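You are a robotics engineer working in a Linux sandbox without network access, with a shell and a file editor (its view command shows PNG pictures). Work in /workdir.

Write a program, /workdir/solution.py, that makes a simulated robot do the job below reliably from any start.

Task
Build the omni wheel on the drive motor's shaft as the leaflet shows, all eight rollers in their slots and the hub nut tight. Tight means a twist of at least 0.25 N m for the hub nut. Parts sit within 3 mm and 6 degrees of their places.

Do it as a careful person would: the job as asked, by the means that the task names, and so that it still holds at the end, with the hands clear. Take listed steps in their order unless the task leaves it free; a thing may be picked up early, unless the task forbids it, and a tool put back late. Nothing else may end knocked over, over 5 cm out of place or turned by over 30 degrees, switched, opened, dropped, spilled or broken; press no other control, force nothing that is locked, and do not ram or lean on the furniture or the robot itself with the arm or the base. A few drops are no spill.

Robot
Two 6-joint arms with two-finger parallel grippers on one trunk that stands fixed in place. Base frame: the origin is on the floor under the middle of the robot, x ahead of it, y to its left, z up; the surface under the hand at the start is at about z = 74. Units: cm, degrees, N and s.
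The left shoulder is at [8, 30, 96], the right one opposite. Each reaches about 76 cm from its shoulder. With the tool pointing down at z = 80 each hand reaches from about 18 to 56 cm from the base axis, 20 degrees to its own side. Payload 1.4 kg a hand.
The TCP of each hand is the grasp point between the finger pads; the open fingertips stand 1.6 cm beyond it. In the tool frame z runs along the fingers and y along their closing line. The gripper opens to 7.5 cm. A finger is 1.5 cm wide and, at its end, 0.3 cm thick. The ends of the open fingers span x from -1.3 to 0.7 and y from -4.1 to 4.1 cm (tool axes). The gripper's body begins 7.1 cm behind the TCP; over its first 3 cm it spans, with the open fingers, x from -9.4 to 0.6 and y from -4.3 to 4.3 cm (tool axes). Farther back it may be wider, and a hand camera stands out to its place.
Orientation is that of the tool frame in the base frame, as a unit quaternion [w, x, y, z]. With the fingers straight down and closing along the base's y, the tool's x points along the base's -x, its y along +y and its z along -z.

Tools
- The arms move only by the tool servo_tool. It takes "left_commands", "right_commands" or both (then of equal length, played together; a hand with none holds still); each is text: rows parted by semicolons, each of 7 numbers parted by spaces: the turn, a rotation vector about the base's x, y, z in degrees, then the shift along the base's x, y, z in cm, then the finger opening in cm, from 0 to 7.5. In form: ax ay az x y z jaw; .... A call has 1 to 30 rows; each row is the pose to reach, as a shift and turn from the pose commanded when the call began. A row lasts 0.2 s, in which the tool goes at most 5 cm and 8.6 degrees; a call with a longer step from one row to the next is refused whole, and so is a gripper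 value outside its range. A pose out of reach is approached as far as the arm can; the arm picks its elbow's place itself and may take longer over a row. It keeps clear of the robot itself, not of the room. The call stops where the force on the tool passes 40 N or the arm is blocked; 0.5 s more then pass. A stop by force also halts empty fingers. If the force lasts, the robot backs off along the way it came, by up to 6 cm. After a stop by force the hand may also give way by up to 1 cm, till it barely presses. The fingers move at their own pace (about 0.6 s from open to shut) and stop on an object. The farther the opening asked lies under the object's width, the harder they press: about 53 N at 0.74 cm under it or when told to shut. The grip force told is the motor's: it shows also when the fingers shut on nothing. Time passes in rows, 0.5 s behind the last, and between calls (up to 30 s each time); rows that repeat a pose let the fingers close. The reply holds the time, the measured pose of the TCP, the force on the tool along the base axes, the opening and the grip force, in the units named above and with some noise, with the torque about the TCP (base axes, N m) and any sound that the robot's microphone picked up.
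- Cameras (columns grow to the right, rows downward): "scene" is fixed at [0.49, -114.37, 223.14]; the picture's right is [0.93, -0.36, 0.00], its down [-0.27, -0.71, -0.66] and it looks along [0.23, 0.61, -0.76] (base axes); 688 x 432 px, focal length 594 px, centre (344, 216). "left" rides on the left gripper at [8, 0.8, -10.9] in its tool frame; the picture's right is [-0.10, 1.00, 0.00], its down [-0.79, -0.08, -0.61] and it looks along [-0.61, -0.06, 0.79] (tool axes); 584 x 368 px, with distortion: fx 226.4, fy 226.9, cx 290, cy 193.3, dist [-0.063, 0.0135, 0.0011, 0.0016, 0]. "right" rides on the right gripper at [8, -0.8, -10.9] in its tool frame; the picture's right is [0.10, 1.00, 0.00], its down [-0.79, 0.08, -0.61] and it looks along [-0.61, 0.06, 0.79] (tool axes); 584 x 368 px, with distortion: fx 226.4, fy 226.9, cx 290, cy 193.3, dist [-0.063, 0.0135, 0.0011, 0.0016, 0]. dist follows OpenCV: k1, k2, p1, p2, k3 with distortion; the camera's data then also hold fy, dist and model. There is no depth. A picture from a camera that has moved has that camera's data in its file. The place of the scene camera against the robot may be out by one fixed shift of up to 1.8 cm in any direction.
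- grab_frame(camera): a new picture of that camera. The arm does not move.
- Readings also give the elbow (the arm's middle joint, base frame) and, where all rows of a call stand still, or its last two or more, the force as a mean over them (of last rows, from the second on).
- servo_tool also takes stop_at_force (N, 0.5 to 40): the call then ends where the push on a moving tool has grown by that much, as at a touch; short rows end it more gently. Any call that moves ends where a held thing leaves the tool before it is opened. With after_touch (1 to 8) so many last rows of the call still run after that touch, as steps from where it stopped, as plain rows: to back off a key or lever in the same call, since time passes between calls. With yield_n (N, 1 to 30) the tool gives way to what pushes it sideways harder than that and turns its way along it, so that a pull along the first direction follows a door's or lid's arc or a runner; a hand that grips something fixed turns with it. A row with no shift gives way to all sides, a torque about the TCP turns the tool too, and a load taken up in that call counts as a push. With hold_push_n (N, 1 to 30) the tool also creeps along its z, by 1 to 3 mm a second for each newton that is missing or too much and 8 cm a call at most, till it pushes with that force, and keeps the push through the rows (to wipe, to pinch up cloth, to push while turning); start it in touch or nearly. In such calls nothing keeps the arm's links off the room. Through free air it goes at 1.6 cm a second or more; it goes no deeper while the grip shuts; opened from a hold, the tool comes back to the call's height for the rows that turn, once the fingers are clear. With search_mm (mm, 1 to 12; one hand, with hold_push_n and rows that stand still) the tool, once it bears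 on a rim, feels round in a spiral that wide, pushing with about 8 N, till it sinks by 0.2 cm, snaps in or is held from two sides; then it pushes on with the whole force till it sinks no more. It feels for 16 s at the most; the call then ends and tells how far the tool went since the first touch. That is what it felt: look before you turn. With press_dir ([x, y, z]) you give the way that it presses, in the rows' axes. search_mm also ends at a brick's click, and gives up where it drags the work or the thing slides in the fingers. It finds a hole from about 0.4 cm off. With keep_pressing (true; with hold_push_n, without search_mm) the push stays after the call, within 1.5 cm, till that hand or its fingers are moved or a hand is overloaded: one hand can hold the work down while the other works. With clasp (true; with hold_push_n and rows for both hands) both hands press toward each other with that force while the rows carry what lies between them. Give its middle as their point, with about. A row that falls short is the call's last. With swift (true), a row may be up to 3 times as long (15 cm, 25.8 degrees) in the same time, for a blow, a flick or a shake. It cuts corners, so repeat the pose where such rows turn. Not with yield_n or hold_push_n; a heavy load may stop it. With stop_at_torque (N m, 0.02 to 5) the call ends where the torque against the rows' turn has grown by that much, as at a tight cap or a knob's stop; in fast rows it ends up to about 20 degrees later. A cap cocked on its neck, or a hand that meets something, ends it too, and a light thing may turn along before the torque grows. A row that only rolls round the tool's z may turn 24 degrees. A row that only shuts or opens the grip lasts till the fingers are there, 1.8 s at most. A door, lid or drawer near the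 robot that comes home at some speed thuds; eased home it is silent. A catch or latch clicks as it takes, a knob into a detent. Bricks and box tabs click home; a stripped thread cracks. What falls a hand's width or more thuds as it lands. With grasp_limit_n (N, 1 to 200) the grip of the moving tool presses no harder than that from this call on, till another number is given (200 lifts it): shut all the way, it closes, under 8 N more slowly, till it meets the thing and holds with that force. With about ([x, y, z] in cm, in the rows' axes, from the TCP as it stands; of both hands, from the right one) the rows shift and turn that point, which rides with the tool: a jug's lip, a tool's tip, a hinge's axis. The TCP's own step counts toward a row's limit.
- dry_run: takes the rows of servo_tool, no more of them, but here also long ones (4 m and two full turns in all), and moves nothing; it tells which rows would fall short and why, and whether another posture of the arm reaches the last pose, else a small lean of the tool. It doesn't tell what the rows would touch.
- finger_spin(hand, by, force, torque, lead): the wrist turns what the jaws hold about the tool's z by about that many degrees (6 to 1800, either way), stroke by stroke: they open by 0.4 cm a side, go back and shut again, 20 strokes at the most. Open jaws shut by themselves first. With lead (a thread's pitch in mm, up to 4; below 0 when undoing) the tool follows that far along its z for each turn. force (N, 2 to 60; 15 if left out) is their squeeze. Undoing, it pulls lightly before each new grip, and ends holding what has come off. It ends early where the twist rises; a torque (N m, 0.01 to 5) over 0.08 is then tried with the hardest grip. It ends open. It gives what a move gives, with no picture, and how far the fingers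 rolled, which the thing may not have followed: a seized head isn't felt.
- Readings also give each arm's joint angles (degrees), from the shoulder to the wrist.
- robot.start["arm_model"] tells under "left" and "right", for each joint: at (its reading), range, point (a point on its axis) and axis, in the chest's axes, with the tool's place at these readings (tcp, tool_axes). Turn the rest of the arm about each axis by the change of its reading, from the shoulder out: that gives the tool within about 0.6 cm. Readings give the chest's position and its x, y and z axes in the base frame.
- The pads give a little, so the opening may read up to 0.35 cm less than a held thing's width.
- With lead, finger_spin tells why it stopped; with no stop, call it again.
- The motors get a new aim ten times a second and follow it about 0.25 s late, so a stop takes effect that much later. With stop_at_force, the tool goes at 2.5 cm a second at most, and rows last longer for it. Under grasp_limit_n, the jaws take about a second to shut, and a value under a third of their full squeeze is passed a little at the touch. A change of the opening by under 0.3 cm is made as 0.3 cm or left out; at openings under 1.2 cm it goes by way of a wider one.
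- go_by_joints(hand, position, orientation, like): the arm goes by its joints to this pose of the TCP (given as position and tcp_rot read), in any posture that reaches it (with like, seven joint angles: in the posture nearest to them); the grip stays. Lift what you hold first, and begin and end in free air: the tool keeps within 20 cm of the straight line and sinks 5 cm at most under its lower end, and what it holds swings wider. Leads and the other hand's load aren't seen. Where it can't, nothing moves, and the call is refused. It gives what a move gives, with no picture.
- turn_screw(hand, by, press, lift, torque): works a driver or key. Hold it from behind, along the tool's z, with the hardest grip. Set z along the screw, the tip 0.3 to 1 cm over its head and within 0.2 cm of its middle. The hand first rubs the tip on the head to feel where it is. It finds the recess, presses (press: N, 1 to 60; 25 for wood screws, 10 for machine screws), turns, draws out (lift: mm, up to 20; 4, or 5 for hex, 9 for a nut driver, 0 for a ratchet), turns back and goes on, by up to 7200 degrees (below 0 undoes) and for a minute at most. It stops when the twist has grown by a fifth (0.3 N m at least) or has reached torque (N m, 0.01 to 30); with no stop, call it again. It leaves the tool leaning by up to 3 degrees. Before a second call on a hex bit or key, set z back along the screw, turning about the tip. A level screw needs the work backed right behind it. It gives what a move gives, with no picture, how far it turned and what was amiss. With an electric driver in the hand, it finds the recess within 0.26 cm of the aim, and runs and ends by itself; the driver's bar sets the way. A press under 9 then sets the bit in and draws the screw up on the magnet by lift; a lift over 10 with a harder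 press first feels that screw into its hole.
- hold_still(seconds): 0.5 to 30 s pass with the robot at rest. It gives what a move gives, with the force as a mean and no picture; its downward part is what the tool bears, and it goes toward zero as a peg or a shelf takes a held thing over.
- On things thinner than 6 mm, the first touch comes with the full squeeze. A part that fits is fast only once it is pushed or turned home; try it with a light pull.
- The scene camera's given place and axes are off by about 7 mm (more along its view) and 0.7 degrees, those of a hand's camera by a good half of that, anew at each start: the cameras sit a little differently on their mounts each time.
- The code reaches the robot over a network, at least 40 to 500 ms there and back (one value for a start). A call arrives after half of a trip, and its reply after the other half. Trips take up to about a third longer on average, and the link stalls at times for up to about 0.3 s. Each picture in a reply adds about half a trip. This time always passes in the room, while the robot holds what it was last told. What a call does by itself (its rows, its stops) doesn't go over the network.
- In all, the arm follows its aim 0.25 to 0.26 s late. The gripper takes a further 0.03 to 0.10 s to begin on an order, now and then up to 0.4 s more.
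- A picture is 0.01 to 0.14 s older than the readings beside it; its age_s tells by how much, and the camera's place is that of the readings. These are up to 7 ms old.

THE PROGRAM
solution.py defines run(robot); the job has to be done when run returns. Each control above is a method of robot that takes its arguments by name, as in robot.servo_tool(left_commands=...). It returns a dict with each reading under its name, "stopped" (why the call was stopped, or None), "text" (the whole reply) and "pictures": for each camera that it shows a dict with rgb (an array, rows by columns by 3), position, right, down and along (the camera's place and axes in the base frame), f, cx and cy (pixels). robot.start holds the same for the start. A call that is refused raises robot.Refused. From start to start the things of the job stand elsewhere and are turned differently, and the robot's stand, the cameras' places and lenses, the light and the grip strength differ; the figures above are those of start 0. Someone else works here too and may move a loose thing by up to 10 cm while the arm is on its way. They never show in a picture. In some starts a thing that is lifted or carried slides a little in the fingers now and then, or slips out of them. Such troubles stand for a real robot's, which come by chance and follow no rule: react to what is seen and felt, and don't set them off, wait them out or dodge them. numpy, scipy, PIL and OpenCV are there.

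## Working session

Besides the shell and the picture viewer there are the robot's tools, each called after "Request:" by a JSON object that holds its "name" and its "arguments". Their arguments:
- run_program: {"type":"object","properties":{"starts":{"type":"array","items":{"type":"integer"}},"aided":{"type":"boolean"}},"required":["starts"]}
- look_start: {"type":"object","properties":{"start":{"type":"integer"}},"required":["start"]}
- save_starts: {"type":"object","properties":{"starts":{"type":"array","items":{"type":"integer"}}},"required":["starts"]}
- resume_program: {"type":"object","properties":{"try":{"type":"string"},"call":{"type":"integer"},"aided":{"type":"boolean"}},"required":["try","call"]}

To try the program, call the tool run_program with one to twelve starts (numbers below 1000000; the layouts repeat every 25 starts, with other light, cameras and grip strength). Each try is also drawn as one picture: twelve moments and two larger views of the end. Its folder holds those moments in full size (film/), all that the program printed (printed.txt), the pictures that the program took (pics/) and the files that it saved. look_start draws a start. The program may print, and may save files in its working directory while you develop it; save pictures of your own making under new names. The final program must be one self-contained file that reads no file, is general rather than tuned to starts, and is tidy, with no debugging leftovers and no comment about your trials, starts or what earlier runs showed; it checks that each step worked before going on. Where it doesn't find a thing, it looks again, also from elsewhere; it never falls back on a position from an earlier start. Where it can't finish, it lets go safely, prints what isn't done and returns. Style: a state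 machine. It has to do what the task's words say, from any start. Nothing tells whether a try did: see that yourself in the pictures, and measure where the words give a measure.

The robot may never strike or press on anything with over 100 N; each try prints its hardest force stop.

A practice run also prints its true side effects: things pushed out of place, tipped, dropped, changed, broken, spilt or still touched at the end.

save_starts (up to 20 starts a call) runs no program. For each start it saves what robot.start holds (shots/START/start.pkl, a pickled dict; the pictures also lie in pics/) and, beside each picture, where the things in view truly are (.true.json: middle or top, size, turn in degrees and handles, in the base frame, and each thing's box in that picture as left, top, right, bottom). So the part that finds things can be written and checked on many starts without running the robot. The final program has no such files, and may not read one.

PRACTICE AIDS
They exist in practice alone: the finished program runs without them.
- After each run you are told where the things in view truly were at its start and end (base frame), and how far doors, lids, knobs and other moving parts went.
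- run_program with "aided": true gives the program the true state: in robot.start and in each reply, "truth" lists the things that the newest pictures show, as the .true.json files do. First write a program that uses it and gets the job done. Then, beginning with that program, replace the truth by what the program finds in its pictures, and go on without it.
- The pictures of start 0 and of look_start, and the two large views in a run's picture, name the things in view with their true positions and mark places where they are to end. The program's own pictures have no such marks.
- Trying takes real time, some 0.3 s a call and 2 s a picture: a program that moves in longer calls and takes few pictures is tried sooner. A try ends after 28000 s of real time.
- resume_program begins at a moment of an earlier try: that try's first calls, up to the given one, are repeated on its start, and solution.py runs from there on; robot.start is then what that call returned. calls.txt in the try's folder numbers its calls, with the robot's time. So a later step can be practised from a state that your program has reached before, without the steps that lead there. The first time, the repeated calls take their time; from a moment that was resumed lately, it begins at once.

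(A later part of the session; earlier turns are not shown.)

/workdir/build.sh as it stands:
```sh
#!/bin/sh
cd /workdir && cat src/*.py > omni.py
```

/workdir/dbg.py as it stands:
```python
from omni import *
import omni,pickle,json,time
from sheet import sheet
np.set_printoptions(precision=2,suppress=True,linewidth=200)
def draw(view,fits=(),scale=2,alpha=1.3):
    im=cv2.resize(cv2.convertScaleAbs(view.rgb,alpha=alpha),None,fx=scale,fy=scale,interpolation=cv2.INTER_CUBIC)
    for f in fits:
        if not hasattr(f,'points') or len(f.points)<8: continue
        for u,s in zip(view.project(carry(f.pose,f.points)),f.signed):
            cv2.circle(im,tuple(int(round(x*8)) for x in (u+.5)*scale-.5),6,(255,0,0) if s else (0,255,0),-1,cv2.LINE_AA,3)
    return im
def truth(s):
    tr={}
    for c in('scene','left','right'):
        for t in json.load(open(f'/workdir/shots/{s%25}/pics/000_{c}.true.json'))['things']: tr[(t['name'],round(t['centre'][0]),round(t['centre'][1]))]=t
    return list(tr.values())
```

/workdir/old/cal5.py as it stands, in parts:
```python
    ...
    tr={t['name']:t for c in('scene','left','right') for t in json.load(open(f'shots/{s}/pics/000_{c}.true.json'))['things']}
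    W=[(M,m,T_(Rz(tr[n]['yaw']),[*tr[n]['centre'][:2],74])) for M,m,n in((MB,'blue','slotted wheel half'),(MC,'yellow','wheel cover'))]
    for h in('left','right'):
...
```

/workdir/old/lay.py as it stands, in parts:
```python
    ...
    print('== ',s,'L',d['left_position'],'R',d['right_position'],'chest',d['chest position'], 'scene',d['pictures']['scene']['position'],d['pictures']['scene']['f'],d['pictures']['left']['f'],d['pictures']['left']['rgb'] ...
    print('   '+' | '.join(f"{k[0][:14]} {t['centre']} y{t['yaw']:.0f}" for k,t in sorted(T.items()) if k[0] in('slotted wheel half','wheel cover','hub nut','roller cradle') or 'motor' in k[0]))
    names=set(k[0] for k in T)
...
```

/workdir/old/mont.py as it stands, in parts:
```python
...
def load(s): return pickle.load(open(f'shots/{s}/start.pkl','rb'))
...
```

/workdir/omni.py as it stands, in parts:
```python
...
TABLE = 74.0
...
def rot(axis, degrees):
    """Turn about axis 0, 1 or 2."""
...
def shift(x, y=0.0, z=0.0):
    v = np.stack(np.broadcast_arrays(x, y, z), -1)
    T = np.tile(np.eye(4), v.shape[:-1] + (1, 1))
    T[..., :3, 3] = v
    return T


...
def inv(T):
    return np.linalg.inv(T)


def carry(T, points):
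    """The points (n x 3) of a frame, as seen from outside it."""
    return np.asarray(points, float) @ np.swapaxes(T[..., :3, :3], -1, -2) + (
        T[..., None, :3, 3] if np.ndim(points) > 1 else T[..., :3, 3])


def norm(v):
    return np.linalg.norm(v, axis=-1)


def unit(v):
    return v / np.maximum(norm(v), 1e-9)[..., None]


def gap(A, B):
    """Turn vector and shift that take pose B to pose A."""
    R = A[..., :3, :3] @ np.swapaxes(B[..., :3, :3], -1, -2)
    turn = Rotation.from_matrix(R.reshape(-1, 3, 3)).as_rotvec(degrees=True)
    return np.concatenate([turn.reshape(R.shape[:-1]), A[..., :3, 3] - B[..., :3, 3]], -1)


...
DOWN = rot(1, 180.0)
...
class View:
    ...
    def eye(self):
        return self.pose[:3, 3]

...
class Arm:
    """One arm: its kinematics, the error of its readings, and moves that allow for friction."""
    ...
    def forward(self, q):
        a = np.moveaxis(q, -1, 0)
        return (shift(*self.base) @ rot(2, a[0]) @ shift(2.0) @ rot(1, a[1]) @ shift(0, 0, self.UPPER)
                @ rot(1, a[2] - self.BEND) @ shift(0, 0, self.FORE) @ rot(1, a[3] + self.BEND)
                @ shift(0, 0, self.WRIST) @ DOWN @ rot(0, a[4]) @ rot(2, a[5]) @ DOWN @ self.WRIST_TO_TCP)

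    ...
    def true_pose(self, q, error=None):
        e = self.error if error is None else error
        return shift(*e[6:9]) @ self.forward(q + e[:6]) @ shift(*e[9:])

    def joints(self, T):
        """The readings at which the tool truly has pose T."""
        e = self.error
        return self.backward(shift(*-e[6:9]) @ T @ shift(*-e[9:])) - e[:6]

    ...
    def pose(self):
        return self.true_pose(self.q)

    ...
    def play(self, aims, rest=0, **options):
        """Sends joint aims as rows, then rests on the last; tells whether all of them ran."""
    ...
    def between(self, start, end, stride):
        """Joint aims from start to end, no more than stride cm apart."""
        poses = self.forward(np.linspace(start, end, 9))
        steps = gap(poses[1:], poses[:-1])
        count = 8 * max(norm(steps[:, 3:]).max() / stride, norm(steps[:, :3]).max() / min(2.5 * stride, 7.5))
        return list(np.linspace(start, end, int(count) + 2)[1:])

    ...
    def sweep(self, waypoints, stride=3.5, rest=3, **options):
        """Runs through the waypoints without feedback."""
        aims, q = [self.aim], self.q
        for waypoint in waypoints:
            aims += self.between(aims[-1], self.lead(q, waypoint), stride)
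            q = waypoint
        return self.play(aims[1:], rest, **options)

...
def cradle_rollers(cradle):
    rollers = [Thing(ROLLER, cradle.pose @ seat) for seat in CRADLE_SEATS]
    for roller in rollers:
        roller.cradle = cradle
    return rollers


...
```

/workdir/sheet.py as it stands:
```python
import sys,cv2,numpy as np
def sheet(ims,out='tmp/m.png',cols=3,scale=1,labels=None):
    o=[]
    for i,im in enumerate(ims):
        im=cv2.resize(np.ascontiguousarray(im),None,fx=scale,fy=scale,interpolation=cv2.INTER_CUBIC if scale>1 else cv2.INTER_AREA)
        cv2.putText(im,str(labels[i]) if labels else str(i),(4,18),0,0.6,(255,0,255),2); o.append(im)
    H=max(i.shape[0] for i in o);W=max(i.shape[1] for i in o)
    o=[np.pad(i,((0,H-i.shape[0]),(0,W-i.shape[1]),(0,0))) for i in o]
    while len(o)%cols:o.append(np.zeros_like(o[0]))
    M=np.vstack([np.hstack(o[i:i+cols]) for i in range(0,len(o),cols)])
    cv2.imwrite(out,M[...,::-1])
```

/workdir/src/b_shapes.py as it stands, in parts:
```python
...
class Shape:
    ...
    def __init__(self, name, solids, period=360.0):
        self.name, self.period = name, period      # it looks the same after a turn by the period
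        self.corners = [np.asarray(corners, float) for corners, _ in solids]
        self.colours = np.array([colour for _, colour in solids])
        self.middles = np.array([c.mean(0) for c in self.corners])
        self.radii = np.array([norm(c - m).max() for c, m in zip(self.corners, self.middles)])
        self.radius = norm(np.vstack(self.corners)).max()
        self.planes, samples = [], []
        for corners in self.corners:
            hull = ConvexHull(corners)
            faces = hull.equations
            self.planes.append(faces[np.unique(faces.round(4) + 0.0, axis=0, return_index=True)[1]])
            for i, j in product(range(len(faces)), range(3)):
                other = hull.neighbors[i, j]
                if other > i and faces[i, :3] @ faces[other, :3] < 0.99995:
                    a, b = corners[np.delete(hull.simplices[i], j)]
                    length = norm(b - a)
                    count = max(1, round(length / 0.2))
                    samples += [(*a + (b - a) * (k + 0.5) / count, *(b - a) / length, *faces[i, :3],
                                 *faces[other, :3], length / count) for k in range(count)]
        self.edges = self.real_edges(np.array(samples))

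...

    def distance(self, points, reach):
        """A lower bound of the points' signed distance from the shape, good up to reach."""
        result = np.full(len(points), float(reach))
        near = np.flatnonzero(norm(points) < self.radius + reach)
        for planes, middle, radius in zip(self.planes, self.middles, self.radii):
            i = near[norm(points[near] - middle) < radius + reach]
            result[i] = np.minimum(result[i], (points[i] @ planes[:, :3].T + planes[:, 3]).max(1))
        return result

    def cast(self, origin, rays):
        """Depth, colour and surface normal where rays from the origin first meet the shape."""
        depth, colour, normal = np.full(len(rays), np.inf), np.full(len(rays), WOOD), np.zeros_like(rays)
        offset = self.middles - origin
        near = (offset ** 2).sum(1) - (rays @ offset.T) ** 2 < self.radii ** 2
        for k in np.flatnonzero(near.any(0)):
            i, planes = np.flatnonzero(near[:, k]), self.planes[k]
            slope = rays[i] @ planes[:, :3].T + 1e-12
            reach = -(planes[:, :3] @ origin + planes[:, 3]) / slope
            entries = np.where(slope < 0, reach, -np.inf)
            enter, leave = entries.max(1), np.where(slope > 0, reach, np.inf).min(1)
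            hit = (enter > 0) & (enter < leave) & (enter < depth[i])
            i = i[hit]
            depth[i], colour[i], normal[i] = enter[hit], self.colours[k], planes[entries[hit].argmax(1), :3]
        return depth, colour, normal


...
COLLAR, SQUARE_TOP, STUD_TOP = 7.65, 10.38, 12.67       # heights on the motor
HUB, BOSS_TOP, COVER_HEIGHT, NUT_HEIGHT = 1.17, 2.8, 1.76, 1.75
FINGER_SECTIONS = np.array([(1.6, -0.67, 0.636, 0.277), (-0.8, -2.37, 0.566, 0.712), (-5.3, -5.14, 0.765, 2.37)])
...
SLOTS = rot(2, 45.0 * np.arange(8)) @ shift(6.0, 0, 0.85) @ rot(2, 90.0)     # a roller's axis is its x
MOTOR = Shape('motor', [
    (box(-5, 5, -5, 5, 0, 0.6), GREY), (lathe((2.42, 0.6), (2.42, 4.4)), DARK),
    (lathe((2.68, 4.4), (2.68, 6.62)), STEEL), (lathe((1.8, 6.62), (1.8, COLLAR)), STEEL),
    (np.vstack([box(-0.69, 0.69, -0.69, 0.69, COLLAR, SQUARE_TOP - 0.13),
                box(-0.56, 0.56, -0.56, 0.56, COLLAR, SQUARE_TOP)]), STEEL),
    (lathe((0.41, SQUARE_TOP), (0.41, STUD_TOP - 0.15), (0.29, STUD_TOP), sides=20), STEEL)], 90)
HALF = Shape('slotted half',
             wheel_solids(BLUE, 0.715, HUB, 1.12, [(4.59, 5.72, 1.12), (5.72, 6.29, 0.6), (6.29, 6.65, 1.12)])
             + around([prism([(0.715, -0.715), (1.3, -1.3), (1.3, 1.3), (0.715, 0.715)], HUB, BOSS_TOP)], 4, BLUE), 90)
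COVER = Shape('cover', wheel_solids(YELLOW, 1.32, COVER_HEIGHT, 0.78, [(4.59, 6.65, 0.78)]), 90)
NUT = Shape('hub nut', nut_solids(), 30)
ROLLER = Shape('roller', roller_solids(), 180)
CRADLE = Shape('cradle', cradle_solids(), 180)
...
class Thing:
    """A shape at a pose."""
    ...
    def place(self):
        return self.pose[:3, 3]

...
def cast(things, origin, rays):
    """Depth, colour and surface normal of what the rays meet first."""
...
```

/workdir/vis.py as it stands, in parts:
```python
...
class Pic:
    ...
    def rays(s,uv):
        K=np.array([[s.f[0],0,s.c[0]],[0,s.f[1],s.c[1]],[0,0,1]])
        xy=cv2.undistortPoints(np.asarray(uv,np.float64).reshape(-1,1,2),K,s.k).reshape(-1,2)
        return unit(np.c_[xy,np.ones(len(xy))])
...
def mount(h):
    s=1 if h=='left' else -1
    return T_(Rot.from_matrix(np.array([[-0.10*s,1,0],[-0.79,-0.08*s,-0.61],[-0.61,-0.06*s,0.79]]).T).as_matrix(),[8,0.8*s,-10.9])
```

```bash
cd /workdir && python - <<'E'
s=open('src/b_shapes.py').read()
i=s.index("    def distance(");j=s.index("    def cast(self")
s=s[:i]+'''    def distance(self, points, reach):
        """A lower bound of the points' signed distance from the shape, good up to reach."""
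        result = np.ones(len(points)) * reach
        near = np.flatnonzero(np.maximum(self.low - points, points - self.high).max(1) < reach)
        for planes, middle, radius in zip(self.planes, self.middles, self.radii):
            i = near[norm(points[near] - middle) < radius + np.maximum(result[near], 0)]
            result[i] = np.minimum(result[i], (points[i] @ planes[:, :3].T + planes[:, 3]).max(1))
        return result

'''+s[j:]
s=s.replace("        self.radius = norm(np.vstack(self.corners)).max()\n","        self.low, self.high = np.vstack(self.corners).min(0), np.vstack(self.corners).max(0)\n        self.radius = norm(np.vstack(self.corners)).max()\n")
open('src/b_shapes.py','w').write(s)
E
cat > src/f_plan.py <<'E'


# ---------------------------------------------------------------- planning

def hand_points():
    """Points of the hand: x, y, z, the finger they move with, and the clearance they need."""
    points = []
    for z in (1.6, 1.25, 0.9, 0.5, 0.1, -0.35, -0.8, -1.5, -2.2, -3.0, -3.8, -4.6, -5.3):
        back, front, thickness = (np.interp(-z, -FINGER_SECTIONS[:, 0], FINGER_SECTIONS[:, k]) for k in (1, 2, 3))
        for x, y, side in product(np.linspace(back, front, 6), (0, thickness), (1, -1)):
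            points.append((x, side * y, z, side, 0.06 + 0.06 * (1.6 - z)))
    points += [(x, y, -7.2, 0, 1.0) for x in np.linspace(-9, 0.6, 7) for y in np.linspace(-6, 6, 9)]
    points += [(8.8, 0, -11.9, 0, 2.8), (5.5, 0, -14, 0, 2.0), (-4.4, 0, -13, 0, 5.0), (-4.4, 0, -17, 0, 5.0)]
    return np.array(points)


HAND = hand_points()


def clearance(poses, opening, obstacles, most, load=None):
    """How much more room than it needs the hand has at each pose, up to most."""
    points, needs = HAND[:, :3] + HAND[:, 3:4] * [0, opening / 2, 0], HAND[:, 4]
    if load:
        extra = carry(load.grip, load.shape.edges[::max(1, len(load.shape.edges) // 250), :3])
        points, needs = np.vstack([points, extra]), np.r_[needs, np.zeros(len(extra))]
    points, needs = carry(poses, points).reshape(-1, 3), np.tile(needs, len(poses))
    room = np.minimum(points[:, 2] - TABLE - needs, most)
    for thing in obstacles:
        if (norm(poses[:, :3, 3] - thing.place) < thing.shape.radius + 23).any():
            room = np.minimum(room, thing.shape.distance(carry(inv(thing.pose), points), needs + most) - needs)
    return room.reshape(len(poses), -1).min(1)


def backed_off(poses, distance):
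    """Tool poses drawn back as nearly upward as the fingers can slide off what is between them."""
    closing = poses[..., :3, 1]
    way = unit(np.array([0, 0, 1.0]) - closing * closing[..., 2:])
    return shift(*np.moveaxis(way * distance, -1, 0)) @ poses


def pinch(lean, height, inset):
    """Tool pose that pinches a part's axis at a height, the inset from the fingertips, leaning along its x."""
    return shift(0, 0, height) @ rot(1, -lean) @ DOWN @ shift(0.025 + 0.354 * inset, 0, inset - 1.6)


def tip_inset(lean, depth):
    """The inset at which the leaning fingertips end the given depth under the pinch."""
    s, c = np.sin(np.radians(lean)), np.cos(np.radians(lean))
    return (depth - 0.66 * np.abs(s)) / (c + 0.354 * s)


class Handling:
    """The ways to hold a kind of part, and the turns of the part that make no difference."""

    def __init__(self, width, opening, grips, grip_costs, turns, turn_costs=0.0):
        self.width, self.opening = width, opening
        self.grips, self.grip_costs = np.array(grips), np.array(grip_costs)
        self.turns, self.turn_costs = np.array(turns), np.array(turn_costs)

    def rate(self, arm, pose, obstacles, rise):
        """For each grip, the cost of the best tool pose at a part with this pose, and that tool pose."""
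        tools = pose @ self.turns[None] @ self.grips[:, None]
        room = np.minimum(arm.room(arm.joints(tools)), arm.room(arm.joints(shift(0, 0, rise) @ tools)))
        cost = np.where(room > 2, np.maximum(12 - room, 0) ** 2 / 40 + self.turn_costs, np.inf)
        for distance in (0.0, 1.0, 2.5):
            alive = np.isfinite(cost)
            if alive.any():
                free = clearance(backed_off(tools[alive], distance), self.opening, obstacles, 0.25)
                cost[alive] += np.where(free < 0, np.inf, 4 * (0.25 - free))
        best = cost.argmin(1)
        return cost.min(1), tools[np.arange(len(best)), best]


LEANS = np.arange(-10.0, 51.0, 5.0)
LEAN_COSTS = ((LEANS - 16) / 18) ** 2
QUARTERS = rot(2, 90.0 * np.arange(4))
ROLLS = np.arange(-36.0, 37.0, 4.0)
HANDLING = {
    HALF: Handling(2.6, 4.2, pinch(LEANS, 2.1, tip_inset(LEANS, 0.78)), LEAN_COSTS, QUARTERS),
    COVER: Handling(5.2, 6.6, [*pinch(LEANS, 1.3, tip_inset(LEANS, 0.62)), *rot(2, 45.0) @ pinch(LEANS, 1.3, tip_inset(LEANS, 0.62))],
                    np.tile(LEAN_COSTS, 2), QUARTERS),
    NUT: Handling(4.7, 6.2, pinch(LEANS, 1.05, tip_inset(LEANS, 0.72)), LEAN_COSTS, rot(2, 15 + 30.0 * np.arange(12))),
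    ROLLER: Handling(2.6, 3.5, [*pinch(LEANS, 0, 0.8), *pinch(LEANS, 0, 0.55)], np.r_[LEAN_COSTS, LEAN_COSTS + 1],
                     [*rot(0, ROLLS), *rot(2, 180.0) @ rot(0, ROLLS)], np.tile((ROLLS / 16) ** 2, 2)),
}


def raised(arm, q, height):
    """Joints that lift the tool to a height, drawing it in and leaning it only as far as need be."""
    T = arm.true_pose(q)
    if T[2, 3] >= height:
        return q
    plane = shift(*T[:3, 3]) @ rot(2, q[0])
    pull, lean = np.array(sorted(product(range(0, 21, 2), range(0, 41, 5)), key=lambda c: c[0] + 0.5 * c[1]), float).T
    options = arm.joints(plane @ shift(-pull, 0, height - T[2, 3]) @ rot(1, -lean) @ inv(plane) @ T)
    return options[np.argmax(np.minimum(arm.room(options), 3))]


def route(arm, goal, obstacles):
    """Waypoints of the lowest way to the goal joints that keeps well clear of things."""
    best = (-np.inf, None)
    for height in (0, TABLE + 11, TABLE + 15, TABLE + 20, TABLE + 26):
        waypoints = [raised(arm, arm.q, height), raised(arm, goal, height), goal]
        poses = arm.true_pose(np.array([q for a, b in zip([arm.q] + waypoints, waypoints) for q in arm.between(a, b, 1.2)]))
        free = clearance(poses, max(arm.width, arm.jaw), obstacles, 2.0, arm.held)
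        ends = np.minimum(norm(poses[:, :3, 3] - poses[0, :3, 3]) + 2 * free[0],
                          norm(poses[:, :3, 3] - poses[-1, :3, 3]) + 2 * free[-1])
        spare = (free - np.minimum(0.5 * ends - 0.5, 1.8)).min()
        if spare >= 0:
            return waypoints
        best = max(best, (spare, waypoints), key=lambda option: option[0])
    return best[1]


def viewpoint(arm, target, obstacles, distance, side=0.0, slant=30.0, roll=0.0):
    """Joints from which the camera sees the target, about as asked: how far, from which side and how steeply."""
    offsets = np.array(list(product((0, -4, 4, 8, 13), range(-60, 61, 15), (0, -10, 10, 20, 30), (0, -20, 20))), float)
    far, turn, lean, twist = (offsets + [distance, side, slant, roll]).T
    bearing = np.degrees(np.arctan2(*(target - arm.base)[1::-1]))
    camera = shift(*target) @ rot(2, bearing + turn) @ rot(1, -lean) @ rot(2, twist) @ shift(0, 0, far)
    tools = camera @ rot(1, 17.0) @ DOWN @ shift(*-arm.mount[:3, 3])
    q = arm.joints(tools)
    cost = ((offsets / [4, 25, 12, 25]) ** 2).sum(1) + np.where((arm.room(q) > 3) & (tools[:, 0, 3] < 64), 0, np.inf)
    order = np.argsort(cost)[:min(40, np.isfinite(cost).sum())]
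    clear = order[clearance(tools[order], 7.5, obstacles, 2.5, arm.held) > 2] if len(order) else order
    return q[clear[0]] if len(clear) else None
E
./build.sh
cat > tmp/t3.py <<'E'
import sys;sys.path.insert(0,'/workdir')
from dbg import *
class R: start=pickle.load(open('shots/3/start.pkl','rb'))
arms=[Arm(R,h) for h in('left','right')]
def lean(T): return np.degrees(np.arcsin(T[2,1])).round()
H=HANDLING[ROLLER];LL=np.tile(LEANS,2)
for mx,my in((45,15),(50,15),(55,15),(55,5),(55,0),(55,-5),(50,-5),(45,-5),(45,5)):
    t=time.time()
    M=Thing(MOTOR,shift(mx,my,74));B=Thing(HALF,M.pose@shift(0,0,COLLAR));Rs=[Thing(ROLLER,B.pose@s) for s in SLOTS]
    print(mx,my)
    for a in arms:
        o=[]
        for k in range(8):
            c,T=H.rate(a,Rs[k].pose,[M,B]+[r for j,r in enumerate(Rs) if j!=k],3.5); i=(c+H.grip_costs).argmin(); f=np.isfinite(c)
            o.append('%.1f[%d..%d]'%((c+H.grip_costs)[i],LL[f].min(),LL[f].max()) if f.any() else '-')
        c,T=HANDLING[HALF].rate(a,B.pose,[M,B],6.5);c2,T=HANDLING[COVER].rate(a,B.pose@shift(0,0,HUB),[M,B,Thing(COVER,B.pose@shift(0,0,HUB))]+Rs,5)
        print('  ',a.name[0],*o,'half',LEANS[np.isfinite(c)][[0,-1]] if np.isfinite(c).any() else '-','cover',LL[np.isfinite(c2)][[0,-1]] if np.isfinite(c2).any() else '-')
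print(time.time()-t)
for s in range(25):
    tr=truth(s);o=[]
    for t in tr:
        sh={'slotted wheel half':HALF,'wheel cover':COVER,'hub nut':NUT,'roller cradle':CRADLE}.get(t['name'])
        if not sh: continue
        P=Thing(sh,shift(*t['centre'][:2],74)@rot(2,t['yaw']*1.))
        if sh is CRADLE:
            a=arms[int(P.place[1]<10)];Rs=sorted(cradle_rollers(P),key=lambda r:r.place[0]);c=H.rate(a,Rs[-1].pose,[P],3.5)[0];f=np.isfinite(c);o.append('roll %s'%([LL[f].min(),LL[f].max(),round((c+H.grip_costs).min(),1)] if f.any() else '-'))
        else:
            w=[]
            for a in arms:
                f=np.isfinite(HANDLING[sh].rate(a,P.pose,[P],3.5)[0]);w.append('%d..%d'%(LL[:len(f)][f].min(),LL[:len(f)][f].max()) if f.any() else '-')
            o.append(sh.name[:3]+' '+'|'.join(w))
    print(s,*[x.replace('np.float64','') for x in o])
E
python tmp/t3.py
```

```text
45 15
   l 0.5[-10..50] 0.5[0..50] 0.5[-10..50] 0.5[-10..50] 0.5[-10..50] 0.5[-10..50] 0.5[-5..50] 0.5[-10..50] half [-10.  50.] cover [-10.  50.]
   r - - - 2.2[35..50] 0.7[5..50] 0.7[-10..50] 0.7[-5..50] 1.7[30..50] half [40. 50.] cover [40. 50.]
50 15
   l 1.5[-5..25] 0.5[5..50] 0.5[-5..50] 0.5[-10..50] 0.5[-10..50] 0.5[-10..50] 0.5[5..50] 1.3[-10..50] half [-10.  50.] cover [-10.  50.]
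   r - - - 3.3[40..50] 1.2[5..50] 1.0[-10..50] 1.2[5..50] 3.2[40..50] half - cover [40. 50.]
55 15
   l - 1.6[20..50] 0.5[5..50] 0.5[-10..50] 0.5[-10..50] 0.5[-5..50] 0.8[15..50] - half [15. 50.] cover [-10.  50.]
   r - - - 5.6[45..50] 2.4[15..50] 2.3[-10..50] 2.4[20..50] 5.6[50..50] half - cover [50. 50.]
55 5
   l - 1.6[25..50] 0.5[5..50] 0.5[-10..50] 0.5[-10..50] 0.7[10..50] 3.0[35..50] - half [25. 50.] cover [25. 50.]
   r - - - 1.6[30..50] 0.7[-10..50] 0.7[-10..50] 0.9[10..50] 3.2[35..50] half [40. 50.] cover [40. 50.]
55 0
   l - 2.2[35..50] 0.7[5..50] 0.5[-10..50] 0.5[-10..50] 0.9[20..50] 6.0[50..50] - half [35. 50.] cover [30. 50.]
   r - - 6.0[50..50] 0.9[20..50] 0.5[-10..50] 0.5[-10..50] 0.7[5..50] 2.2[35..50] half [35. 50.] cover [30. 50.]
55 -5
   l - 3.2[35..50] 0.9[10..50] 0.7[-10..50] 0.7[-10..50] 1.6[30..50] - - half [40. 50.] cover [40. 50.]
   r - - 3.0[35..50] 0.7[10..50] 0.5[-10..50] 0.5[-10..50] 0.5[5..50] 1.6[25..50] half [25. 50.] cover [25. 50.]
50 -5
   l - 1.6[25..50] 0.5[-5..50] 0.5[-10..50] 0.5[-10..50] 0.9[25..50] 6.2[50..50] - half [30. 50.] cover [30. 50.]
   r - - 1.0[10..50] 0.5[5..50] 0.5[-10..50] 0.5[-10..50] 0.5[-5..50] 0.7[10..50] half [-10.  50.] cover [-10.  50.]
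45 -5
   l 6.0[50..50] 0.7[15..50] 0.5[-10..50] 0.5[-10..50] 0.5[-10..50] 0.5[15..50] 3.0[35..50] - half [20. 50.] cover [20. 50.]
   r 1.1[-10..50] 1.5[5..20] 0.5[5..50] 0.5[0..50] 0.5[-10..50] 0.5[-10..50] 0.5[-10..50] 0.5[5..50] half [ 5. 50.] cover [ 0. 50.]
45 5
   l 1.1[-10..50] 0.5[5..50] 0.5[-10..50] 0.5[-10..50] 0.5[-10..50] 0.5[0..50] 0.5[5..50] 1.5[5..20] half [ 5. 50.] cover [ 0. 50.]
   r 6.0[50..50] - 3.0[35..50] 0.5[15..50] 0.5[-10..50] 0.5[-10..50] 0.5[-10..50] 0.7[15..50] half [20. 50.] cover [20. 50.]
7.022270679473877
0 slo -10..50|-10..50 cov 25..50|-10..50 hub -|-10..45 roll [(-10.0), (45.0), (0.0)] roll [(0.0), (35.0), (2.6)]
1 slo -10..50|- cov -10..50|-10..50 hub -|-10..45 roll [(-10.0), (35.0), (0.3)]
2 slo -10..50|- cov -10..50|-10..50 hub -10..45|-10..45 roll [(0.0), (30.0), (2.9)] roll [(-10.0), (45.0), (0.0)]
3 slo 15..50|- cov 30..50|20..50 hub -10..45|-10..45 roll [(-10.0), (45.0), (0.0)] roll [(-5.0), (35.0), (1.8)]
4 slo -10..50|- cov 20..50|-10..50 hub -10..45|-10..45 roll [(-10.0), (40.0), (0.9)] roll [(-10.0), (45.0), (0.0)]
5 slo -10..50|- cov -10..50|-10..50 hub 30..45|40..45 roll [(-10.0), (45.0), (0.0)] roll [(-10.0), (35.0), (0.3)]
6 slo -10..50|25..50 cov -10..50|-10..50 hub 25..45|-10..45 roll [(-10.0), (45.0), (0.0)] roll [(-10.0), (45.0), (0.0)]
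7 slo 15..50|- cov -10..50|-10..50 hub -|-10..45 roll [(-10.0), (40.0), (1.1)] roll [(-10.0), (45.0), (0.0)]
8 slo -10..50|-10..50 cov 25..50|-10..50 hub -|25..45 roll [(-10.0), (45.0), (0.0)] roll [(-10.0), (45.0), (0.0)]
9 slo -10..50|35..50 cov 30..50|-10..50 hub -|25..45 roll [(-10.0), (45.0), (0.0)]
10 slo 5..50|- cov -10..50|-10..50 roll [(-10.0), (45.0), (0.0)]
11 slo -10..50|-10..50 cov 45..50|25..50 hub -|-10..45 roll [(-10.0), (45.0), (0.0)] roll [(-10.0), (45.0), (0.0)]
12 slo -10..50|- cov -10..50|-10..50 hub 45..45|30..45 roll [(-10.0), (45.0), (0.0)] roll [(-10.0), (45.0), (0.0)]
13 slo -10..50|45..50 cov -10..50|-10..50 hub 35..45|-10..45 roll [(-10.0), (45.0), (0.0)] roll [(-5.0), (40.0), (1.1)]
14 slo -10..50|45..50 cov 50..50|-10..50 hub 30..45|-10..45 roll [(-10.0), (40.0), (0.1)] roll [(-5.0), (40.0), (1.1)]
15 slo -10..50|- cov -10..50|-10..50 hub -|-10..45 roll [(-10.0), (45.0), (0.0)] roll [(-10.0), (45.0), (0.1)]
16 slo 30..50|20..50 cov -10..50|-10..50 hub 30..45|- roll [(-10.0), (45.0), (0.0)]
17 slo -10..50|30..50 cov 40..50|-10..50 hub -|35..45 roll [(-10.0), (45.0), (0.0)] roll [(-10.0), (45.0), (0.0)]
18 slo 20..50|- cov 45..50|-10..50 hub -10..45|-10..45 roll [(-10.0), (45.0), (0.1)] roll [(-10.0), (45.0), (0.3)]
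19 slo -10..50|45..50 cov -10..50|-10..50 hub 45..45|-10..45 roll [(-10.0), (45.0), (0.0)]
20 slo -10..50|- cov -10..50|30..50 hub -|-10..45 roll [(-10.0), (45.0), (0.0)] roll [(-10.0), (45.0), (0.0)]
21 slo -10..50|-10..50 cov 40..50|-10..50 hub 40..45|-10..45 roll [(-10.0), (40.0), (0.3)] roll [(-10.0), (45.0), (0.0)]
22 slo 5..50|50..50 cov 45..50|-10..50 hub 45..45|-10..45 roll [(-10.0), (45.0), (0.0)] roll [(0.0), (30.0), (2.8)]
23 slo -10..50|45..50 cov -|-10..50 hub -|20..45 roll [(-10.0), (45.0), (0.0)] roll [(-10.0), (45.0), (0.0)]
24 slo 20..50|50..50 cov 50..50|-10..50 hub -10..45|-10..45 roll [(-10.0), (45.0), (0.0)] roll [(-10.0), (45.0), (0.0)]
```

```bash
cd /workdir && cat > tmp/t4.py <<'E'
import sys;sys.path.insert(0,'/workdir')
from dbg import *
class R: start=pickle.load(open('shots/3/start.pkl','rb'))
arms=[Arm(R,h) for h in('left','right')]
print([ (j['range']) for j in R.start['arm_model']['left']['joints']] if 'joints' in R.start['arm_model']['left'] else R.start['arm_model']['left'])
omni.HAND[:,4]=np.where(omni.HAND[:,3]!=0,0,omni.HAND[:,4])
ph,rh,fl=np.array(list(product(range(-30,51,5),range(-40,41,2),(0,180))),float).T
for mx,my in((50,15),(55,15),(55,10),(55,5),(55,0),(55,-5),(50,0),(50,5)):
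    M=Thing(MOTOR,shift(mx,my,74));B=Thing(HALF,M.pose@shift(0,0,COLLAR));Rs=[Thing(ROLLER,B.pose@s) for s in SLOTS]
    for k in(0,1,7):
        o=[]
        for a in arms:
            T=Rs[k].pose@rot(2,fl)@rot(0,rh)@pinch(ph,0,.8)
            for rise in(0,2.5):
                ok=np.flatnonzero(np.minimum(a.room(a.joints(T)),a.room(a.joints(shift(0,0,rise)@T)))>1)
                if len(ok)==0: o.append('-');continue
                c=clearance(T[ok],3.2,[M,B],1.0);i=ok[c.argmax()];o.append('%s c%.2f ph%d rho%d f%d'%(a.name[0],c.max(),ph[i],rh[i],fl[i]))
        print(mx,my,k,*o,sep=' | ')
E
python tmp/t4.py
```

```text
{'at': [-45.95, 4.97, 0.0, 89.82, 85.09, 90.15, -45.45], 'range': [[-148.0, 173.0], [-88.0, 118.0], [0.0, 0.0], [2.0, 175.0], [-88.0, 88.0], [2.0, 178.0], [-118.0, 118.0]], 'point': [[6.0, 30.0, -4.09], [7.39, 31.44, 0.0], [7.39, 31.44, 0.0], [8.98, 33.08, 26.3], [26.31, 50.99, 30.23], [29.06, 53.84, 22.84], [26.31, 51.01, 19.3]], 'axis': [[0.0, 0.0, -1.0], [-0.7188, 0.6953, 0.0], [0.0, 0.0, 0.0], [-0.7188, 0.6953, 0.0], [-0.7188, 0.6953, 0.0], [0.6953, 0.7188, 0.002], [0.0005, -0.0033, 1.0]], 'slides': [False, False, False, False, False, False, False], 'tcp': [21.91, 51.02, 6.2], 'tool_axes': [[-1.0, -0.0088, 0.0004], [-0.0088, 1.0, 0.0033], [-0.0005, 0.0033, -1.0]]}
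50 | 15 | 0 | l c0.21 ph10 rho2 f180 | l c0.20 ph10 rho4 f180 | r c-0.19 ph35 rho-36 f0 | r c-0.19 ph35 rho-36 f0
50 | 15 | 1 | l c0.61 ph35 rho-40 f180 | l c0.61 ph35 rho-40 f180 | r c-0.26 ph20 rho-40 f0 | -
50 | 15 | 7 | l c0.25 ph15 rho2 f0 | l c0.21 ph10 rho-2 f0 | r c0.60 ph40 rho36 f0 | r c0.60 ph40 rho36 f0
55 | 15 | 0 | l c0.19 ph10 rho12 f180 | l c0.13 ph15 rho12 f180 | r c-0.31 ph40 rho-36 f0 | r c-0.47 ph45 rho-34 f0
55 | 15 | 1 | l c0.59 ph40 rho-34 f180 | l c0.57 ph50 rho-40 f180 | - | -
55 | 15 | 7 | l c0.19 ph10 rho-12 f0 | l c0.13 ph15 rho-12 f0 | r c0.57 ph50 rho40 f0 | r c0.57 ph50 rho40 f0
55 | 10 | 0 | l c0.05 ph15 rho14 f180 | l c0.02 ph15 rho16 f180 | r c-0.19 ph35 rho-36 f0 | r c-0.19 ph35 rho-36 f0
55 | 10 | 1 | l c0.60 ph40 rho-36 f180 | l c0.60 ph40 rho-36 f180 | r c-0.26 ph20 rho40 f180 | -
55 | 10 | 7 | l c0.05 ph15 rho-14 f0 | l c0.02 ph15 rho-16 f0 | r c0.57 ph50 rho40 f0 | r c0.57 ph50 rho40 f0
55 | 5 | 0 | l c-0.02 ph15 rho20 f180 | l c-0.02 ph15 rho20 f180 | r c-0.15 ph35 rho-22 f0 | r c-0.15 ph35 rho-22 f0
55 | 5 | 1 | l c0.60 ph40 rho-36 f180 | l c0.60 ph40 rho-36 f180 | r c-0.13 ph5 rho-34 f0 | r c-0.13 ph5 rho-34 f0
55 | 5 | 7 | l c-0.02 ph15 rho-20 f0 | l c-0.02 ph15 rho-22 f0 | r c0.57 ph50 rho40 f0 | r c0.57 ph50 rho40 f0
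55 | 0 | 0 | l c-0.04 ph20 rho22 f180 | l c-0.11 ph20 rho24 f180 | r c-0.04 ph20 rho-22 f0 | r c-0.11 ph20 rho-24 f0
55 | 0 | 1 | l c0.60 ph40 rho-36 f180 | l c0.60 ph40 rho-36 f180 | r c-0.10 ph15 rho26 f180 | r c-0.12 ph5 rho32 f180
55 | 0 | 7 | l c-0.10 ph15 rho-26 f0 | l c-0.12 ph5 rho-32 f0 | r c0.60 ph40 rho36 f0 | r c0.60 ph40 rho36 f0
55 | -5 | 0 | l c-0.15 ph35 rho22 f180 | l c-0.15 ph35 rho22 f180 | r c-0.02 ph15 rho-20 f0 | r c-0.02 ph15 rho-20 f0
55 | -5 | 1 | l c0.57 ph50 rho-40 f180 | l c0.57 ph50 rho-40 f180 | r c-0.02 ph15 rho20 f180 | r c-0.02 ph15 rho22 f180
55 | -5 | 7 | l c-0.13 ph5 rho34 f180 | l c-0.13 ph5 rho34 f180 | r c0.60 ph40 rho36 f0 | r c0.60 ph40 rho36 f0
50 | 0 | 0 | l c0.08 ph25 rho8 f180 | l c0.03 ph20 rho12 f180 | r c0.08 ph25 rho-8 f0 | r c0.03 ph20 rho-12 f0
50 | 0 | 1 | l c0.61 ph35 rho-40 f180 | l c0.61 ph35 rho-40 f180 | r c0.02 ph15 rho16 f180 | r c0.01 ph15 rho18 f180
50 | 0 | 7 | l c0.02 ph15 rho-16 f0 | l c0.01 ph15 rho-18 f0 | r c0.61 ph35 rho40 f0 | r c0.61 ph35 rho40 f0
50 | 5 | 0 | l c0.19 ph10 rho10 f180 | l c0.19 ph10 rho12 f180 | r c-0.02 ph15 rho-22 f0 | r c-0.02 ph15 rho-24 f0
50 | 5 | 1 | l c0.61 ph35 rho-40 f180 | l c0.61 ph35 rho-40 f180 | r c-0.02 ph15 rho-24 f0 | r c-0.02 ph15 rho24 f180
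50 | 5 | 7 | l c0.19 ph10 rho-12 f0 | l c0.19 ph10 rho-12 f0 | r c0.61 ph35 rho40 f0 | r c0.61 ph35 rho40 f0
```

```bash
cd /workdir && cat > tmp/t4.py <<'E'
import sys;sys.path.insert(0,'/workdir')
from dbg import *
class R: start=pickle.load(open('shots/3/start.pkl','rb'))
arms=[Arm(R,h) for h in('left','right')]
omni.HAND[:,4]=np.where(omni.HAND[:,3]!=0,0,omni.HAND[:,4])
ph,rh,fl=np.array(list(product(range(-30,51,5),range(-40,41,2),(0,180))),float).T
for mx,my in((55,15),(55,10),(55,5),(55,0),(50,0)):
    M=Thing(MOTOR,shift(mx,my,74));B=Thing(HALF,M.pose@shift(0,0,COLLAR));Rs=[Thing(ROLLER,B.pose@s) for s in SLOTS]
    for k in(0,7):
        o=[]
        for inset in(.8,.55):
          a=arms[0]
          T=shift(0,0,.2)@Rs[k].pose@rot(2,fl)@rot(0,rh)@pinch(ph,0,inset)
          for rise in(1.5,3):
                ok=np.flatnonzero(np.minimum(a.room(a.joints(T)),a.room(a.joints(shift(0,0,rise)@T)))>1)
                if len(ok)==0: o.append('-');continue
                c1=clearance(T[ok],3.1,[M],1.0);c2=clearance(T[ok],3.1,[B],1.0);j=np.minimum(c1-.3,c2).argmax();i=ok[j];o.append('stud%.2f spoke%.2f ph%d rho%d'%(c1[j],c2[j],ph[i],rh[i]))
        print(mx,my,k,*o,sep=' | ')
E
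python tmp/t4.py
```

```text
55 | 15 | 0 | stud0.74 spoke0.21 ph10 rho16 | stud0.74 spoke0.21 ph10 rho16 | stud1.00 spoke0.20 ph15 rho12 | stud1.00 spoke0.20 ph15 rho14
55 | 15 | 7 | stud0.73 spoke0.21 ph10 rho-16 | stud0.73 spoke0.21 ph10 rho-16 | stud1.00 spoke0.25 ph20 rho-8 | stud1.00 spoke0.20 ph15 rho-12
55 | 10 | 0 | stud0.75 spoke0.18 ph15 rho16 | stud0.75 spoke0.18 ph15 rho16 | stud0.85 spoke0.20 ph15 rho16 | stud0.85 spoke0.20 ph15 rho16
55 | 10 | 7 | stud0.76 spoke0.18 ph15 rho-16 | stud0.76 spoke0.18 ph15 rho-16 | stud0.86 spoke0.20 ph15 rho-16 | stud0.86 spoke0.20 ph15 rho-16
55 | 5 | 0 | stud0.33 spoke0.03 ph15 rho20 | stud0.42 spoke-0.02 ph20 rho20 | stud0.51 spoke0.16 ph20 rho20 | stud0.51 spoke0.16 ph20 rho20
55 | 5 | 7 | stud0.33 spoke0.03 ph15 rho-20 | stud0.42 spoke-0.02 ph20 rho-20 | stud0.51 spoke0.16 ph20 rho-20 | stud0.51 spoke0.16 ph20 rho-20
55 | 0 | 0 | stud0.21 spoke-0.07 ph25 rho22 | stud0.21 spoke-0.07 ph25 rho22 | stud0.86 spoke0.03 ph30 rho18 | stud0.31 spoke-0.02 ph25 rho22
55 | 0 | 7 | stud0.33 spoke-0.12 ph30 rho-24 | stud0.14 spoke-0.17 ph35 rho-26 | stud0.23 spoke-0.18 ph30 rho-24 | stud0.10 spoke-0.18 ph30 rho-26
50 | 0 | 0 | stud1.00 spoke0.18 ph20 rho12 | stud0.75 spoke0.18 ph15 rho16 | stud0.85 spoke0.20 ph15 rho16 | stud0.85 spoke0.20 ph15 rho16
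50 | 0 | 7 | stud0.51 spoke0.17 ph10 rho-18 | stud0.54 spoke0.09 ph15 rho-18 | stud0.63 spoke0.19 ph15 rho-18 | stud0.63 spoke0.19 ph15 rho-18
```

```bash
cd /workdir && cat > tmp/t5.py <<'E'
import sys;sys.path.insert(0,'/workdir')
from dbg import *
class R: start=pickle.load(open('shots/0/start.pkl','rb'))
a=Arm(R,'left');o=pickle.load(open('runs/011_start0/rec.pkl','rb'));D=o['stair']
L=np.array([r[0]-r[1] for r in D]);TAU=[]
for aim,q,f,t in D:
    J=gap(a.forward(q+np.eye(6)*.01),a.forward(q))/.01
    TAU.append(J[:,:3]@t+np.degrees(J[:,3:])@f/100)
TAU=np.array(TAU)
for j in range(6):
    p=np.polyfit(L[:,j],TAU[:,j],1);print(j,p,np.degrees(p[0]),np.std(TAU[:,j]-np.polyval(p,L[:,j])),np.ptp(TAU[:,j]))
print(truth(3)[0])
E
python tmp/t5.py
```

```text
0 [-0.19 -0.01] -10.692441987217311 0.2325225988729477 0.987779964434768
1 [-0.14  0.05] -8.22827005977352 0.2504693891318093 1.3937868080950773
2 [-0.17  0.06] -9.595837081931894 0.30426753631194764 1.5065607434012889
3 [0.01 0.04] 0.8363493909300428 0.23504400158342922 1.1286040563590833
4 [-0.04 -0.01] -2.516153646031662 0.08875037159658537 0.38712879573577735
5 [-0.03  0.  ] -1.5975292058803199 0.02676197181166468 0.15767375817709764
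{'name': 'slotted wheel half', 'centre': [59.5, 25.5, 75.4], 'size': [13.3, 13.3, 2.8], 'yaw': -84.0, 'tilt': 0, 'foot_top_z': [74.0, 76.8], 'box': [518, 220, 598, 268]}
```

```bash
cd /workdir && cat > solution.py <<'E'
import sys,pickle
sys.path.insert(0,'/workdir')
from omni import *
np.set_printoptions(precision=2,suppress=True,linewidth=200)
def run(robot):
    a=Arm(robot,'left'); rng=np.random.default_rng(0);L=[];TAU=[]
    for x,y,yaw,ph in((42,42,0,30),(38,20,50,30),(40,36,-60,10)):
        T=shift(x,y,75.5)@rot(2,yaw*1.)@rot(1,-ph*1.)@DOWN; a.jaw=1.0
        a.sweep([a.joints(shift(0,0,8)@T)]); a.sweep([a.joints(shift(0,0,-1)@T)],0.5); T=a.pose; out=[]
        for k in range(10):
            d=np.r_[rng.uniform(-1,1,2),-rng.uniform(1,4)]
            a.play(a.between(a.aim,a.joints(shift(*d)@T),.6),4)
            J=gap(a.forward(a.q+np.eye(6)*.01),a.forward(a.q))/.01
            TAU.append(J[:,:3]@a.torque+np.degrees(J[:,3:])@a.force/100);L.append(a.aim-a.q)
            if k<3: print(d,gap(a.pose,T),a.force)
        a.sweep([a.joints(shift(0,0,8)@T)])
    L=np.array(L);TAU=np.array(TAU)
    for j in range(6):
        p=np.polyfit(L[:,j],TAU[:,j],1);print(j,p,np.degrees(p[0]).round(),np.std(TAU[:,j]-np.polyval(p,L[:,j])).round(2),np.ptp(TAU[:,j]).round(2))
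E
```

```text
(no output)
```

Request:
{"name": "run_program", "arguments": {"starts": [0]}}

```text
start 0: the program ran to its end; ended at 98 s after 39 calls; force stops 0; side effects: none; picture: runs/014_start0/film.png
truly, at the start (base frame, cm): slotted wheel half middle [33.3, 2.2, 75.4], turned 32.0 degrees; wheel cover middle [40.1, -18.3, 74.9], turned 173.0 degrees; roller middle [53.7, 25.2, 76.1], turned -68.0 degrees; roller middle [58.0, 27.0, 76.1], turned -68.0 degrees; roller middle [62.2, 28.7, 76.1], turned -68.0 degrees; roller middle [66.5, 30.5, 76.1], turned -68.0 degrees; roller middle [41.7, -32.3, 76.1], turned -110.0 degrees; roller middle [46.0, -33.9, 76.1], turned -110.0 degrees; roller middle [50.4, -35.5, 76.1], turned -110.0 degrees; roller middle [54.7, -37.1, 76.1], turned -110.0 degrees; hub nut middle [56.4, -16.0, 74.9], turned 150.0 degrees; roller cradle middle [48.2, -34.8, 75.1], turned -110.0 degrees; roller cradle middle [60.1, 27.9, 75.1], turned -68.0 degrees
truly, at the end (base frame, cm): slotted wheel half middle [33.3, 2.2, 75.4], turned 32.0 degrees; wheel cover middle [40.1, -18.3, 74.9], turned 173.0 degrees; roller middle [53.7, 25.2, 76.1], turned -68.0 degrees; roller middle [58.0, 27.0, 76.1], turned -68.0 degrees; roller middle [62.2, 28.7, 76.1], turned -68.0 degrees; roller middle [66.5, 30.5, 76.1], turned -68.0 degrees; roller middle [41.7, -32.3, 76.1], turned -110.0 degrees; roller middle [46.0, -33.9, 76.1], turned -110.0 degrees; roller middle [50.4, -35.5, 76.1], turned -110.0 degrees; roller middle [54.7, -37.1, 76.1], turned -110.0 degrees; hub nut middle [56.4, -16.0, 74.9], turned 150.0 degrees; roller cradle middle [60.1, 27.9, 75.1], turned -68.0 degrees; roller cradle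 middle [48.2, -34.8, 75.1], turned -110.0 degrees
[ 0.27 -0.46 -1.12] [-0.01  0.    0.47  0.05 -0.09  0.1 ] [-6.8  0.3 13.8]
[-0.97  0.63 -3.74] [-1.93 -1.2   0.55 -0.15  0.31 -0.16] [-13.3  -2.2  31.5]
[ 0.21  0.46 -2.63] [-2.15 -0.59  0.49 -0.02  0.17 -0.08] [-11.8  -2.7  23.8]
[ 0.38 -0.22 -1.41] [ 0.28  0.41 -0.24  0.03 -0.05  0.05] [-5.4  1.3 12.7]
[ 0.44  0.05 -1.93] [ 0.56  0.6  -0.68  0.03  0.01  0.02] [-5.1 -1.  16.5]
[-0.03  0.78 -3.8 ] [ 0.78  0.84 -1.87  0.07  0.07 -0.16] [-8.7 -2.8 32.4]
[-0.19 -0.6  -1.27] [ 0.4   0.03  0.11  0.05 -0.19  0.05] [-0.6  0.4  9. ]
[ 0.16 -0.4  -3.02] [ 0.41  0.31  0.41  0.08 -0.17 -0.13] [-4.2 -1.2 19.5]
[-0.6   0.88 -2.1 ] [-0.56 -0.18  0.6  -0.01  0.21 -0.03] [-0.7 -2.7 15.6]
0 [-1.04 -0.16] -60.0 0.39 3.1
1 [-1.22 -0.59] -70.0 0.83 6.58
2 [-0.96 -0.57] -55.0 0.34 3.32
3 [-0.14  0.04] -8.0 0.34 1.9
4 [-0.16  0.14] -9.0 0.14 0.82
5 [-0.14 -0.  ] -8.0 0.08 0.6
```

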